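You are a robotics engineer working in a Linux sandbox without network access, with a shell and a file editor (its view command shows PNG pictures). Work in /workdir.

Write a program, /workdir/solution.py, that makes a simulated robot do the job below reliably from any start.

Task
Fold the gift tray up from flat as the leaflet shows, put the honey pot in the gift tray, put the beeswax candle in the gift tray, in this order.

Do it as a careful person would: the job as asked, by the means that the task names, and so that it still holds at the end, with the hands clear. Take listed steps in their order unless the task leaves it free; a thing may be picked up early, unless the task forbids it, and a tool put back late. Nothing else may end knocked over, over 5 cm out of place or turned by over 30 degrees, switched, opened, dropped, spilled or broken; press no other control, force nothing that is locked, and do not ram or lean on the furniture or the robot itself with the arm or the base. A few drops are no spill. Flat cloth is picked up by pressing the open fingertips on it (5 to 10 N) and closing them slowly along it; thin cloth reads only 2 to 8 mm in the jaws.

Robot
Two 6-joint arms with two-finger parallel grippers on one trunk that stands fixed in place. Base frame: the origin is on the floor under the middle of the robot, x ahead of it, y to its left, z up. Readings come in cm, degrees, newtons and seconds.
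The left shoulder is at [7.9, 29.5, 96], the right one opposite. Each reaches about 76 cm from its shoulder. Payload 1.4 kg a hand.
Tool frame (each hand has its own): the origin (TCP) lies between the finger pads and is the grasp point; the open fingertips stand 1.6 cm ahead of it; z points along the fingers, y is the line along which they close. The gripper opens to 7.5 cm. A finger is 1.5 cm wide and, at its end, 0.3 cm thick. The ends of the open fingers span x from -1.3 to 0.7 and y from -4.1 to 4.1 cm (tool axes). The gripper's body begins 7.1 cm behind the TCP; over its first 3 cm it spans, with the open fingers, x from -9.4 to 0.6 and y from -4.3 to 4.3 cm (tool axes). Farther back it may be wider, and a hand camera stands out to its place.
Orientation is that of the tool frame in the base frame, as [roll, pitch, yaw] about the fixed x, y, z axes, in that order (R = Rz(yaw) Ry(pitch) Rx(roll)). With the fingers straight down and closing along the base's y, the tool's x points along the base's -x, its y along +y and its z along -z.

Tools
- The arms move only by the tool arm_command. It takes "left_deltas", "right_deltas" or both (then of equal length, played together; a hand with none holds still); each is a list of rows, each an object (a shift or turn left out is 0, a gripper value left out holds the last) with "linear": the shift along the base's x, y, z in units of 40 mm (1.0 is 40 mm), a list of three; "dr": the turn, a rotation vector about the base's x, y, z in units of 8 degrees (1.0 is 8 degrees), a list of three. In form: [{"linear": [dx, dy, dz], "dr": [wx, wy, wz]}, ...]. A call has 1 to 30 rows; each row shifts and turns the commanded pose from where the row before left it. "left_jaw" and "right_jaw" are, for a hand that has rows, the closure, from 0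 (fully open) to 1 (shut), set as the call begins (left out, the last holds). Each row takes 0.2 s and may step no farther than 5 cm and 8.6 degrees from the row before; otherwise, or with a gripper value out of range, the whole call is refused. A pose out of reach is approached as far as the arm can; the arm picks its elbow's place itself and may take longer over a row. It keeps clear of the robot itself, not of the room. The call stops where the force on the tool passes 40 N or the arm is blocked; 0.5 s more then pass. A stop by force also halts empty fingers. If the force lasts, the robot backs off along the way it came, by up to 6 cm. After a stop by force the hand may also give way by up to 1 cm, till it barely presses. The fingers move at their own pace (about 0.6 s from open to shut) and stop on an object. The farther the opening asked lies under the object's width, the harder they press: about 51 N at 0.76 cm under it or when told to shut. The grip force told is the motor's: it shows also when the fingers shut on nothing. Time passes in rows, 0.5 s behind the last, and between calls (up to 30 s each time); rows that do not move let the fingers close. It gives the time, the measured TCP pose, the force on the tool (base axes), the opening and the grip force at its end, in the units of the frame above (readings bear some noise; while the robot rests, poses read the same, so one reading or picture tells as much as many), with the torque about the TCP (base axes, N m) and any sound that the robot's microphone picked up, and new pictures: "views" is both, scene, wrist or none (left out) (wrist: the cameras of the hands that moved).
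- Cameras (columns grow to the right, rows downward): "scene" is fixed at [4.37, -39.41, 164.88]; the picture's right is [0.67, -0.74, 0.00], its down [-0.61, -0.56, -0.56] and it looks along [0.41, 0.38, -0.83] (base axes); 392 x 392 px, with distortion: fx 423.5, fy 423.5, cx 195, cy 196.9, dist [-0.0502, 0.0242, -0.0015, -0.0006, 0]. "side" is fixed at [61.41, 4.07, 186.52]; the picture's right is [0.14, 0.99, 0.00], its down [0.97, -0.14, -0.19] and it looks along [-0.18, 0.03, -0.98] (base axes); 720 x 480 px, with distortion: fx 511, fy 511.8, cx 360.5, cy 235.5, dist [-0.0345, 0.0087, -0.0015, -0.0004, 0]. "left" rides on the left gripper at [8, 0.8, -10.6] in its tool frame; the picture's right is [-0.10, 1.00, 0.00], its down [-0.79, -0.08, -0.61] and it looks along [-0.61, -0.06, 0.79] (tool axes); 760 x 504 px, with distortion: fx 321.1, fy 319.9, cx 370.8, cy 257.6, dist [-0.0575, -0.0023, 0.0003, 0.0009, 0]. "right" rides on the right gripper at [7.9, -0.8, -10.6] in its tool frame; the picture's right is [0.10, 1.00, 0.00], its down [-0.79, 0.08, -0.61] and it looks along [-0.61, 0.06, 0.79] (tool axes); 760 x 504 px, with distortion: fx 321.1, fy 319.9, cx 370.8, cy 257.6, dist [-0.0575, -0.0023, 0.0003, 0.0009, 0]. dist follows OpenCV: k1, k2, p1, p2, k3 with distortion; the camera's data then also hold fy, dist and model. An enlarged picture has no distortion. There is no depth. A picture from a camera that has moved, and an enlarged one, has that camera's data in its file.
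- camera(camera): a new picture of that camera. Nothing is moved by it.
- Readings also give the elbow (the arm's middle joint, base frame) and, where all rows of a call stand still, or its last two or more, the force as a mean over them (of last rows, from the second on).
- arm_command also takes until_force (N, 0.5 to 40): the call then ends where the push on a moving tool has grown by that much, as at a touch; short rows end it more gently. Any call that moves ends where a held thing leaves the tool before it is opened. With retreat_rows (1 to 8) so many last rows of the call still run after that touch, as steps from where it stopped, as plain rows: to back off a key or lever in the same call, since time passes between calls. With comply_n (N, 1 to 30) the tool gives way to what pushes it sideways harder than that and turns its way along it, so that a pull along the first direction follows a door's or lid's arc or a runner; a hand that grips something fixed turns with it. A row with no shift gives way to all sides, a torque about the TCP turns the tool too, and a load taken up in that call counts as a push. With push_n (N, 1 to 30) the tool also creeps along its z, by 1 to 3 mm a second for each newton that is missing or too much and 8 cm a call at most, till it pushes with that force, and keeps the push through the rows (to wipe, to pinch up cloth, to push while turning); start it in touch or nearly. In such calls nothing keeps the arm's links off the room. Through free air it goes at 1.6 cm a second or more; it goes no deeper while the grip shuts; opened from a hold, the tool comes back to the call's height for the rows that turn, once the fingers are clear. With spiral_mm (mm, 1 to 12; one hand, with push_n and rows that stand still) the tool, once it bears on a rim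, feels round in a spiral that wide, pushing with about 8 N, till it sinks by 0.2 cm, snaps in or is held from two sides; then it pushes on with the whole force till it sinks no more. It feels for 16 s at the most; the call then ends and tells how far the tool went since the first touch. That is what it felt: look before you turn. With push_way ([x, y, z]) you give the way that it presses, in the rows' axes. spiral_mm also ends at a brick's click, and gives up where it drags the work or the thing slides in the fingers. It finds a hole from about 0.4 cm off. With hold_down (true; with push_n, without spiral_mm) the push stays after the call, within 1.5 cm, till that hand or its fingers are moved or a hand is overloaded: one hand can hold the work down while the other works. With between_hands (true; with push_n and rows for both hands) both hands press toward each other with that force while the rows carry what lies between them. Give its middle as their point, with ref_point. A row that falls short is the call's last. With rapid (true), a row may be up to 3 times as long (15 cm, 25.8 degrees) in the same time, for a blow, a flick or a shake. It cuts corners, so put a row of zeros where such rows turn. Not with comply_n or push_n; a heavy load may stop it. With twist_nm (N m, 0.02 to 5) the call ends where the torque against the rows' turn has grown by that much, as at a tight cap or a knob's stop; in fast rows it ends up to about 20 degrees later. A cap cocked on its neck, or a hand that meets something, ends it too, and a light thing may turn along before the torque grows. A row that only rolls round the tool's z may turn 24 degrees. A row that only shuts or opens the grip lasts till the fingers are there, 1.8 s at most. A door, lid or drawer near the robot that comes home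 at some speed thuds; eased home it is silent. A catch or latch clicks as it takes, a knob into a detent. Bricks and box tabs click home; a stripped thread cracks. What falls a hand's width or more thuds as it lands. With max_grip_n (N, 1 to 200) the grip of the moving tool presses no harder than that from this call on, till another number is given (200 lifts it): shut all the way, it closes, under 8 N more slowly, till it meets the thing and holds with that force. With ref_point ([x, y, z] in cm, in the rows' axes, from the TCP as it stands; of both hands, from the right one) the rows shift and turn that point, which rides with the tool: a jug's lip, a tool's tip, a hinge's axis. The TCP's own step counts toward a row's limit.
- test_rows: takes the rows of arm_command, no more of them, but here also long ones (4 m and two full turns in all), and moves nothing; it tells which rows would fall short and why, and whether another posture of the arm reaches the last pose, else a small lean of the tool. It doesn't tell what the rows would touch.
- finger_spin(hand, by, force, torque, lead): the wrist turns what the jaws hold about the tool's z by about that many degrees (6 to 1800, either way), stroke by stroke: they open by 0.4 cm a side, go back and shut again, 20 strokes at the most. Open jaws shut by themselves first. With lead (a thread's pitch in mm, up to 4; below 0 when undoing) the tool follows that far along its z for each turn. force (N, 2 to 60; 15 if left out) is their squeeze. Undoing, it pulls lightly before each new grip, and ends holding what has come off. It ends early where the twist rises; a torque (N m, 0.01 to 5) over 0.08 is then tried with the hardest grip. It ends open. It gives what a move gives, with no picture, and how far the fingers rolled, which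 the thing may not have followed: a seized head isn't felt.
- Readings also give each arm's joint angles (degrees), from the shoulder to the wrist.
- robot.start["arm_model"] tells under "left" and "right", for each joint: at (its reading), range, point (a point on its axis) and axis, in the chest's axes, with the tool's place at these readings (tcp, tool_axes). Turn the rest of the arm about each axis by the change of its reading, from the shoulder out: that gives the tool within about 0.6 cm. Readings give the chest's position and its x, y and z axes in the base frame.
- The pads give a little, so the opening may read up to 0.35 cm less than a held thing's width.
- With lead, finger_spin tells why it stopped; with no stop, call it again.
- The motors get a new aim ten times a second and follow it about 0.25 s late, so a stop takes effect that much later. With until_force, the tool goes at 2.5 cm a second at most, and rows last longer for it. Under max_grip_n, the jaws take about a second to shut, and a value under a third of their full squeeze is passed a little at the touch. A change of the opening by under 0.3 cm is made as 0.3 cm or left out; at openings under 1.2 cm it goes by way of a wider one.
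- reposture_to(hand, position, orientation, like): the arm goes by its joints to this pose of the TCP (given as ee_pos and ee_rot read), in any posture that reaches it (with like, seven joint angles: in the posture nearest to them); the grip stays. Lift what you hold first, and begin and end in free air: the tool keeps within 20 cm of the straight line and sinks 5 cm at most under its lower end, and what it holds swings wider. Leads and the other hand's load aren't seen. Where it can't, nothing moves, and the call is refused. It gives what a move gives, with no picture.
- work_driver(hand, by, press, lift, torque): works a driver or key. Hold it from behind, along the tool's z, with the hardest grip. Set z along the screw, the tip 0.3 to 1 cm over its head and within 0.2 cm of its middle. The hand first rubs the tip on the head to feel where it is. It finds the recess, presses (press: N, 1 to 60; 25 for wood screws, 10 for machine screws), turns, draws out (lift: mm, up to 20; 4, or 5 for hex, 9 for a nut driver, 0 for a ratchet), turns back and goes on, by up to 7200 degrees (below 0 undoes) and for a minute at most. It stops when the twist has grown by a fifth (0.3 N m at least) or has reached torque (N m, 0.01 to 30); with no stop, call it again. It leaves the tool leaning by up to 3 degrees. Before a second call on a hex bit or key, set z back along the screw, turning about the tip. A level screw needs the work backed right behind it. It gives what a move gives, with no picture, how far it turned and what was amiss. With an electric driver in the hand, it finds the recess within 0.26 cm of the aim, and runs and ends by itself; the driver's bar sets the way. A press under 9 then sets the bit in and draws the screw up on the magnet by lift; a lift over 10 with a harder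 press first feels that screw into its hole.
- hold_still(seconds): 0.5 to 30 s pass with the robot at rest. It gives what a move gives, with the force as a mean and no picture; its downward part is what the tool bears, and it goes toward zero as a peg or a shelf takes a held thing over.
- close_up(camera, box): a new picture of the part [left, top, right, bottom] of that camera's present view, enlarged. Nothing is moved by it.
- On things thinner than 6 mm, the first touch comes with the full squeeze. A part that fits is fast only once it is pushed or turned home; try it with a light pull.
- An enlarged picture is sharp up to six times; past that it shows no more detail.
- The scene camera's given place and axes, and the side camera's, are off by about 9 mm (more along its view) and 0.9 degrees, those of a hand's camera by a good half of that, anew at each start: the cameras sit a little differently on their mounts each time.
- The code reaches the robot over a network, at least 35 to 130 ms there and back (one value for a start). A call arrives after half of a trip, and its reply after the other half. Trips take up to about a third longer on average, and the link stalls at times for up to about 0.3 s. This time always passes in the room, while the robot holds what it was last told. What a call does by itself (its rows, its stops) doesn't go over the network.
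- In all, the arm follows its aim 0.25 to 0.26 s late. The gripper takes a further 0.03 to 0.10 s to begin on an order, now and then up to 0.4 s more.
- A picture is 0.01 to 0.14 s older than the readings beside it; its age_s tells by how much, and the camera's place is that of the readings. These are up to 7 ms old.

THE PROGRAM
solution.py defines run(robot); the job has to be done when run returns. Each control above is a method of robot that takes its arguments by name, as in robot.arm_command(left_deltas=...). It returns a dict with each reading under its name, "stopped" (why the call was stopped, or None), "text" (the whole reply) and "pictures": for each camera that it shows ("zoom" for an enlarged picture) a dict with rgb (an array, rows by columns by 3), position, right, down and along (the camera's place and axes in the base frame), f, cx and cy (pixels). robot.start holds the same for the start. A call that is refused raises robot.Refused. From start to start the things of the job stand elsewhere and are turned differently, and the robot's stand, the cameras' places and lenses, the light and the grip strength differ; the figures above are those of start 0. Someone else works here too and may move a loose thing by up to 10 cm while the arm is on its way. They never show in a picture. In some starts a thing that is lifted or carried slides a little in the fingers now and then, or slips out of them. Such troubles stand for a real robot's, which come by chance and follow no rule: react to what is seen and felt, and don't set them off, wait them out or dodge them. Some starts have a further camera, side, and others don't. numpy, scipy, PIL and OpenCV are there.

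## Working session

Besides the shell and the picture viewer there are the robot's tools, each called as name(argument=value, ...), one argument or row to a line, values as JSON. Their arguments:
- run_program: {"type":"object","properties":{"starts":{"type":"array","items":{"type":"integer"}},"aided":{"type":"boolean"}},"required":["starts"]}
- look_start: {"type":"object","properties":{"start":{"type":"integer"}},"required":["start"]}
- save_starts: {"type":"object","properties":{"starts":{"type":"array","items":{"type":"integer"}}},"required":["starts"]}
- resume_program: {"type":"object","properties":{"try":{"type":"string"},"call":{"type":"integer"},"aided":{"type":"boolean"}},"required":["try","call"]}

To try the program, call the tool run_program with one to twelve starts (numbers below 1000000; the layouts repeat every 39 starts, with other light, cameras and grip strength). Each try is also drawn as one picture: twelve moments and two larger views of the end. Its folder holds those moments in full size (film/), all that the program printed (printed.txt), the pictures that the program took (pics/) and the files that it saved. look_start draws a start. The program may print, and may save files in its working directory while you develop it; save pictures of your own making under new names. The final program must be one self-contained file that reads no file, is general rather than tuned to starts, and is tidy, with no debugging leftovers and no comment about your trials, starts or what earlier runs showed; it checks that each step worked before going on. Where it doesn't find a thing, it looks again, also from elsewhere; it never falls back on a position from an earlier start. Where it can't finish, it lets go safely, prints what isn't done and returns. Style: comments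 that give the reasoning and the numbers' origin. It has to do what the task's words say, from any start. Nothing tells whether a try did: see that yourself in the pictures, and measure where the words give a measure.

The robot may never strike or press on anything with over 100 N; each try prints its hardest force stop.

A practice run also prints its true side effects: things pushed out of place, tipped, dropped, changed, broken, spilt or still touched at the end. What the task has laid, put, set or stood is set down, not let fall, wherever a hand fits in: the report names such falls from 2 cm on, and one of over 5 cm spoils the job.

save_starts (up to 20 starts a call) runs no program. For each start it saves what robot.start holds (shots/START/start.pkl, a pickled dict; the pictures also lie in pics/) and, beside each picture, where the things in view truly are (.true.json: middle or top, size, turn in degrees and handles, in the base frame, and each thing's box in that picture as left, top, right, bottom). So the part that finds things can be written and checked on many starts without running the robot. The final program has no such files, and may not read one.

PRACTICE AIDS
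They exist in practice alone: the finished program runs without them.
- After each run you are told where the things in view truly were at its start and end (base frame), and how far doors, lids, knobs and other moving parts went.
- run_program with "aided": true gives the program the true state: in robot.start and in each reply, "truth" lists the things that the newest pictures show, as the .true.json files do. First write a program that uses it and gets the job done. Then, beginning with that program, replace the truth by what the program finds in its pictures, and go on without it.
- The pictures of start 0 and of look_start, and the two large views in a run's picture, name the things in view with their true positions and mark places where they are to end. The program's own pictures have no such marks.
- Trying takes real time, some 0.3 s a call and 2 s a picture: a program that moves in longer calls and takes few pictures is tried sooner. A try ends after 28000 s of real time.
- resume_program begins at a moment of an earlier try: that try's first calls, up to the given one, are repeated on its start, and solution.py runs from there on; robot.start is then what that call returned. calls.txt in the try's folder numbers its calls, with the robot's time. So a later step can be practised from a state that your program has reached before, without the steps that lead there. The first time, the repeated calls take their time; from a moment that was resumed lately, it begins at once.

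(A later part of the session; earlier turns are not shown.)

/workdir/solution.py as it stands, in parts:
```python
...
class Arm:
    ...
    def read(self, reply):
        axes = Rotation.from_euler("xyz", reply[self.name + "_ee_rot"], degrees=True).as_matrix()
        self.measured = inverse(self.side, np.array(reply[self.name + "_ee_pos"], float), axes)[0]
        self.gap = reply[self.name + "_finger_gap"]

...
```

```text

start 1027: the program ran to its end; ended at 754 s after 438 calls; force stops 0; side effects: none; picture: runs/070_start1027/film.png
truly, at the start (base frame, cm): gift tray middle [43.5, 12.1, 74.1], turned 35.0 degrees; honey pot middle [54.7, 48.1, 77.2], turned -122.0 degrees; gift tray inside top [43.3, 12.4, 74.3], turned 35.0 degrees; beeswax candle middle [48.7, -15.1, 76.7], turned -82.0 degrees; gift tray back wall middle [38.8, 18.9, 74.1], turned to -0.0 degrees (shut 90.0, open 0.0)
truly, at the end (base frame, cm): gift tray middle [36.3, 3.4, 74.1], turned -91.0 degrees; honey pot middle [36.5, 7.1, 77.5], turned 141.0 degrees; gift tray inside top [36.7, 3.4, 74.3], turned -91.0 degrees; beeswax candle middle [36.5, 0.1, 77.0], turned -82.0 degrees; gift tray left wall top middle [36.4, 11.9, 79.5], turned to 88.4 degrees (shut 90.0, open 0.0); gift tray right wall top middle [36.2, -5.1, 79.4], turned to 90.7 degrees (shut 90.0, open 0.0); gift tray left outer wall middle [36.4, 12.2, 76.8], turned to 89.5 degrees (shut 90.0, open 0.0); gift tray right outer wall middle [36.2, -5.5, 76.8], turned to 89.5 degrees (shut 90.0, open 0.0); gift tray left inner wall middle [36.4, 11.5, 76.9], turned to 90.9 degrees (shut 90.0, open 0.0); gift tray right inner wall middle [36.2, -4.8, 76.8], turned to 88.5 degrees (shut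 90.0, open 0.0); gift tray left front ear middle [33.2, 11.9, 76.6], turned to 89.5 degrees (shut 90.0, open 0.0); gift tray right front ear middle [33.0, -5.1, 76.6], turned to 89.5 degrees (shut 90.0, open 0.0); gift tray left back ear middle [39.6, 11.9, 76.7], turned to 89.5 degrees (shut 90.0, open 0.0); gift tray right back ear middle [39.4, -5.2, 76.7], turned to 89.5 degrees (shut 90.0, open 0.0); gift tray front wall middle [30.7, 3.4, 76.8], turned to 90.6 degrees (shut 90.0, open 0.0); gift tray back wall middle [42.0, 3.3, 76.8], turned to 89.4 degrees (shut 90.0, open 0.0)
truly, parts that move: gift tray back wall turns from 90 (shut) to 0 (open) degrees: -0 at the start, -0 to 159.3 on the way, 89.4 at the end; gift tray right back ear turns from 90 (shut) to 0 (open) degrees: -0 at the start, -73 to 155.2 on the way, 89.5 at the end; gift tray left back ear turns from 90 (shut) to 0 (open) degrees: 0 at the start, -73 to 152.5 on the way, 89.5 at the end; gift tray right outer wall turns from 90 (shut) to 0 (open) degrees: 0 at the start, 0 to 90.5 on the way, 89.5 at the end; gift tray right wall top turns from 90 (shut) to 0 (open) degrees: -0 at the start, -0 to 99.7 on the way, 90.7 at the end; gift tray right inner wall turns from 90 (shut) to 0 (open) degrees: -0 at the start, -0 to 111.5 on the way, 88.5 at the end; gift tray left outer wall turns from 90 (shut) to 0 (open) degrees: 0 at the start, -4 to 90.6 on the way, 89.5 at the end; gift tray left wall top turns from 90 (shut) to 0 (open) degrees: -0 at the start, -0 to 99.7 on the way, 88.4 at the end
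fold_ear: no posture was found to fold an ear
The tray is folded, with the honey pot and the beeswax candle in it.

start 1030: the program ran to its end; ended at 745 s after 425 calls; force stops 0; side effects: none; picture: runs/070_start1030/film.png
truly, at the start (base frame, cm): gift tray middle [39.2, 3.5, 74.1], turned 82.0 degrees; honey pot middle [43.7, 39.5, 77.2], turned -59.0 degrees; gift tray inside top [38.8, 3.6, 74.3], turned 82.0 degrees; beeswax candle middle [41.6, -22.6, 76.7], turned -75.0 degrees; gift tray right back ear middle [32.6, 15.5, 74.1], turned to -0.0 degrees (shut 90.0, open 0.0); gift tray right wall top middle [41.2, 17.9, 74.1], turned to -0.0 degrees (shut 90.0, open 0.0); gift tray right inner wall middle [41.6, 20.8, 74.1], turned to -0.0 degrees (shut 90.0, open 0.0); gift tray right outer wall middle [40.8, 14.9, 74.1], turned to 0.0 degrees (shut 90.0, open 0.0); gift tray back wall middle [30.9, 4.7, 74.1], turned to -0.0 degrees (shut 90.0, open 0.0); gift tray left back ear middle [29.5, -6.2, 74.1], turned to 0.0 degrees (shut 90.0, open 0.0); gift tray right front ear middle [48.8, 13.2, 74.1], turned to -0.0 degrees (shut 90.0, open 0.0); gift tray left outer wall middle [37.5, -7.9, 74.1], turned to 0.0 degrees (shut 90.0, open 0.0); gift tray left wall top middle [37.1, -10.8, 74.1], turned to -0.0 degrees (shut 90.0, open 0.0); gift tray left inner wall middle [36.7, -13.7, 74.1], turned to -0.0 degrees (shut 90.0, open 0.0); gift tray front wall middle [47.4, 2.4, 74.1], turned to -0.0 degrees (shut 90.0, open 0.0); gift tray left front ear middle [45.7, -8.5, 74.1], turned to -0.0 degrees (shut 90.0, open 0.0)
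truly, at the end (base frame, cm): gift tray middle [37.1, 4.3, 74.1], turned 91.0 degrees; honey pot middle [37.1, 8.1, 77.5], turned -142.0 degrees; gift tray inside top [36.7, 4.3, 74.3], turned 91.0 degrees; beeswax candle middle [37.2, 0.7, 77.0], turned -74.0 degrees; gift tray left wall top middle [37.3, -4.2, 79.4], turned to 93.4 degrees (shut 90.0, open 0.0); gift tray right wall top middle [36.9, 12.8, 79.4], turned to 89.1 degrees (shut 90.0, open 0.0); gift tray left outer wall middle [37.3, -4.5, 76.8], turned to 89.5 degrees (shut 90.0, open 0.0); gift tray right outer wall middle [36.9, 13.2, 76.8], turned to 89.5 degrees (shut 90.0, open 0.0); gift tray left inner wall middle [37.2, -3.8, 76.8], turned to 85.9 degrees (shut 90.0, open 0.0); gift tray left back ear middle [34.1, -4.3, 76.7], turned to 89.5 degrees (shut 90.0, open 0.0); gift tray right inner wall middle [37.0, 12.5, 76.9], turned to 90.2 degrees (shut 90.0, open 0.0); gift tray right back ear middle [33.7, 12.8, 76.7], turned to 89.5 degrees (shut 90.0, open 0.0); gift tray left front ear middle [40.5, -4.1, 76.7], turned to 89.5 degrees (shut 90.0, open 0.0); gift tray right front ear middle [40.1, 12.9, 76.7], turned to 89.5 degrees (shut 90.0, open 0.0); gift tray back wall middle [31.4, 4.2, 76.8], turned to 89.4 degrees (shut 90.0, open 0.0); gift tray front wall middle [42.8, 4.4, 76.8], turned to 89.4 degrees (shut 90.0, open 0.0)
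truly, parts that move: gift tray right back ear turns from 90 (shut) to 0 (open) degrees: -0 at the start, -28 to 156.4 on the way, 89.5 at the end; gift tray right wall top turns from 90 (shut) to 0 (open) degrees: -0 at the start, -0 to 99.8 on the way, 89.1 at the end; gift tray right inner wall turns from 90 (shut) to 0 (open) degrees: -0 at the start, -0 to 107.3 on the way, 90.2 at the end; gift tray right outer wall turns from 90 (shut) to 0 (open) degrees: 0 at the start, 0 to 90.5 on the way, 89.5 at the end; gift tray back wall turns from 90 (shut) to 0 (open) degrees: -0 at the start, -0.2 to 147 on the way, 89.4 at the end; gift tray left back ear turns from 90 (shut) to 0 (open) degrees: 0 at the start, -28 to 156.4 on the way, 89.5 at the end; gift tray right front ear turns from 90 (shut) to 0 (open) degrees: -0 at the start, -71.6 to 155.3 on the way, 89.5 at the end; gift tray left outer wall turns from 90 (shut) to 0 (open) degrees: 0 at the start, -5.2 to 90.5 on the way, 89.5 at the end
The tray is folded, with the honey pot and the beeswax candle in it.

start 1033: the program ran to its end; ended at 770 s after 451 calls; force stops 0; side effects: none; picture: runs/070_start1033/film.png
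truly, at the start (base frame, cm): gift tray middle [35.4, -4.9, 74.1], turned -138.0 degrees; honey pot middle [41.3, 34.0, 77.2], turned -74.0 degrees; gift tray inside top [35.7, -5.2, 74.3], turned -138.0 degrees; beeswax candle middle [44.7, -33.6, 76.7], turned -65.0 degrees; gift tray left front ear middle [38.0, 8.5, 74.1], turned to -0.0 degrees (shut 90.0, open 0.0); gift tray front wall middle [29.8, 1.2, 74.1], turned to -0.0 degrees (shut 90.0, open 0.0); gift tray left outer wall middle [43.9, 2.8, 74.1], turned to 0.0 degrees (shut 90.0, open 0.0); gift tray left wall top middle [46.1, 4.8, 74.1], turned to -0.0 degrees (shut 90.0, open 0.0); gift tray left inner wall middle [48.3, 6.8, 74.1], turned to -0.0 degrees (shut 90.0, open 0.0); gift tray right front ear middle [21.8, -6.3, 74.1], turned to -0.0 degrees (shut 90.0, open 0.0); gift tray left back ear middle [49.0, -3.6, 74.1], turned to 0.0 degrees (shut 90.0, open 0.0); gift tray back wall middle [41.0, -11.1, 74.1], turned to -0.0 degrees (shut 90.0, open 0.0); gift tray right outer wall middle [26.9, -12.7, 74.1], turned to 0.0 degrees (shut 90.0, open 0.0); gift tray right wall top middle [24.7, -14.7, 74.1], turned to -0.0 degrees (shut 90.0, open 0.0); gift tray right back ear middle [32.8, -18.4, 74.1], turned to -0.0 degrees (shut 90.0, open 0.0); gift tray right inner wall middle [22.6, -16.7, 74.1], turned to -0.0 degrees (shut 90.0, open 0.0)
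truly, at the end (base frame, cm): gift tray middle [39.0, -1.6, 74.1], turned -90.0 degrees; honey pot middle [39.2, 1.4, 77.5], turned -155.0 degrees; gift tray inside top [39.4, -1.6, 74.3], turned -90.0 degrees; beeswax candle middle [39.1, -5.3, 77.0], turned -45.0 degrees; gift tray left wall top middle [39.0, 6.9, 79.5], turned to 86.9 degrees (shut 90.0, open 0.0); gift tray right wall top middle [39.1, -10.1, 79.5], turned to 86.9 degrees (shut 90.0, open 0.0); gift tray left outer wall middle [39.0, 7.3, 76.8], turned to 89.5 degrees (shut 90.0, open 0.0); gift tray right outer wall middle [39.1, -10.4, 76.8], turned to 89.5 degrees (shut 90.0, open 0.0); gift tray left inner wall middle [39.0, 6.6, 76.9], turned to 92.3 degrees (shut 90.0, open 0.0); gift tray right inner wall middle [39.1, -9.7, 76.9], turned to 92.3 degrees (shut 90.0, open 0.0); gift tray right front ear middle [35.9, -10.1, 76.7], turned to 89.5 degrees (shut 90.0, open 0.0); gift tray left front ear middle [35.8, 6.9, 76.7], turned to 89.5 degrees (shut 90.0, open 0.0); gift tray left back ear middle [42.2, 7.0, 76.7], turned to 89.5 degrees (shut 90.0, open 0.0); gift tray right back ear middle [42.3, -10.1, 76.7], turned to 89.5 degrees (shut 90.0, open 0.0); gift tray front wall middle [33.4, -1.6, 76.8], turned to 90.1 degrees (shut 90.0, open 0.0); gift tray back wall middle [44.7, -1.5, 76.8], turned to 89.4 degrees (shut 90.0, open 0.0)
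truly, parts that move: gift tray left front ear turns from 90 (shut) to 0 (open) degrees: -0 at the start, -56.9 to 156 on the way, 89.5 at the end; gift tray front wall turns from 90 (shut) to 0 (open) degrees: -0 at the start, -0 to 154.4 on the way, 90.1 at the end; gift tray left outer wall turns from 90 (shut) to 0 (open) degrees: 0 at the start, 0 to 90.5 on the way, 89.5 at the end; gift tray left wall top turns from 90 (shut) to 0 (open) degrees: -0 at the start, -0 to 99.6 on the way, 86.9 at the end; gift tray left inner wall turns from 90 (shut) to 0 (open) degrees: -0 at the start, -0 to 111.7 on the way, 92.3 at the end; gift tray right front ear turns from 90 (shut) to 0 (open) degrees: -0 at the start, -56.9 to 156.1 on the way, 89.5 at the end; gift tray left back ear turns from 90 (shut) to 0 (open) degrees: 0 at the start, -27.3 to 152.6 on the way, 89.5 at the end; gift tray back wall turns from 90 (shut) to 0 (open) degrees: -0 at the start, -0 to 146.1 on the way, 89.4 at the end
The tray is folded, with the honey pot and the beeswax candle in it.
```

```bash
cd /workdir && cmp solution.py final_v1.py && ls runs/070_start1000 runs/070_start1000/film && python3 - <<'E'
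import glob
from PIL import Image, ImageDraw
ds=sorted(glob.glob('/workdir/runs/070_*'))
W,H=380,252
m=Image.new('RGB',(4*W,3*H))
for i,d in enumerate(ds):
    f=sorted(p for p in glob.glob(d+'/pics/*left*.png'))[-1]
    im=Image.open(f).convert('RGB').resize((W,H),Image.LANCZOS)
    ImageDraw.Draw(im).text((4,4),d[-4:],fill=(255,0,0))
    m.paste(im,(i%4*W,i//4*H))
m.save('/workdir/ends_070.png')
E
cat runs/070_*/printed.txt | sort | uniq -c; grep -il "left the tool\|thud" runs/070_*/*.txt
```

```text
runs/070_start1000:
calls.txt
film
film.png
pics
printed.txt
solution.py

runs/070_start1000/film:
00_0s.png
01_23s.png
02_69s.png
03_93s.png
04_139s.png
05_175s.png
06_254s.png
07_320s.png
08_455s.png
09_562s.png
10_737s.png
11_808s.png
     12 The tray is folded, with the honey pot and the beeswax candle in it.
      1 first_wall: a move ended early (left hand out of reach, approached as far as the arm can)
      1 fold_ear: no posture was found to fold an ear
      1 raise_end: the right hand cannot reach
```

View /workdir/ends_070.png

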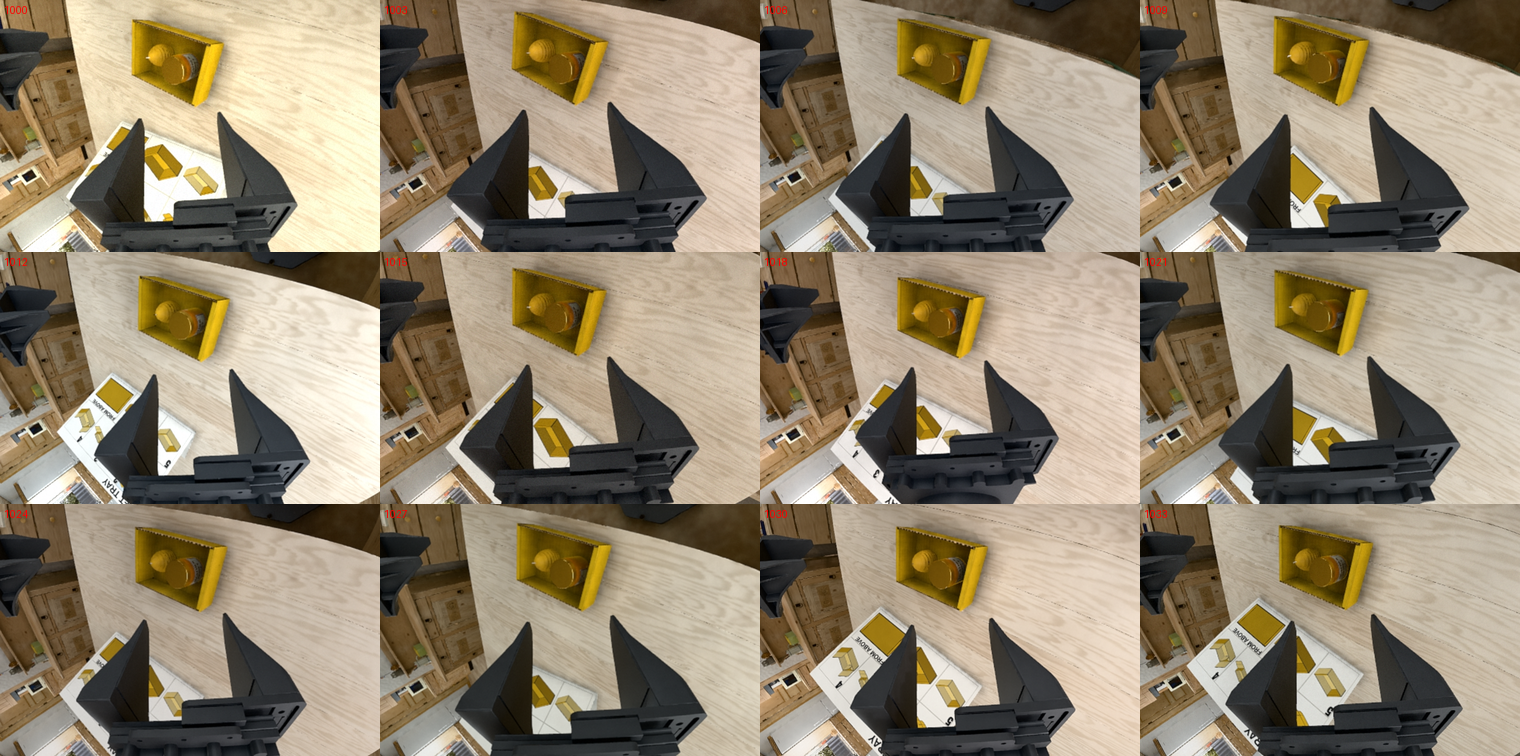

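```bash
cd /workdir && cmp solution.py final_v1.py && echo same && python3 -c "import ast;ast.parse(open('solution.py').read());print('parses')" && wc -l solution.py && grep -nE "open\(|truth|pickle|imwrite|\.save\(" solution.py | head
```

```text
same
parses
1931 solution.py
```

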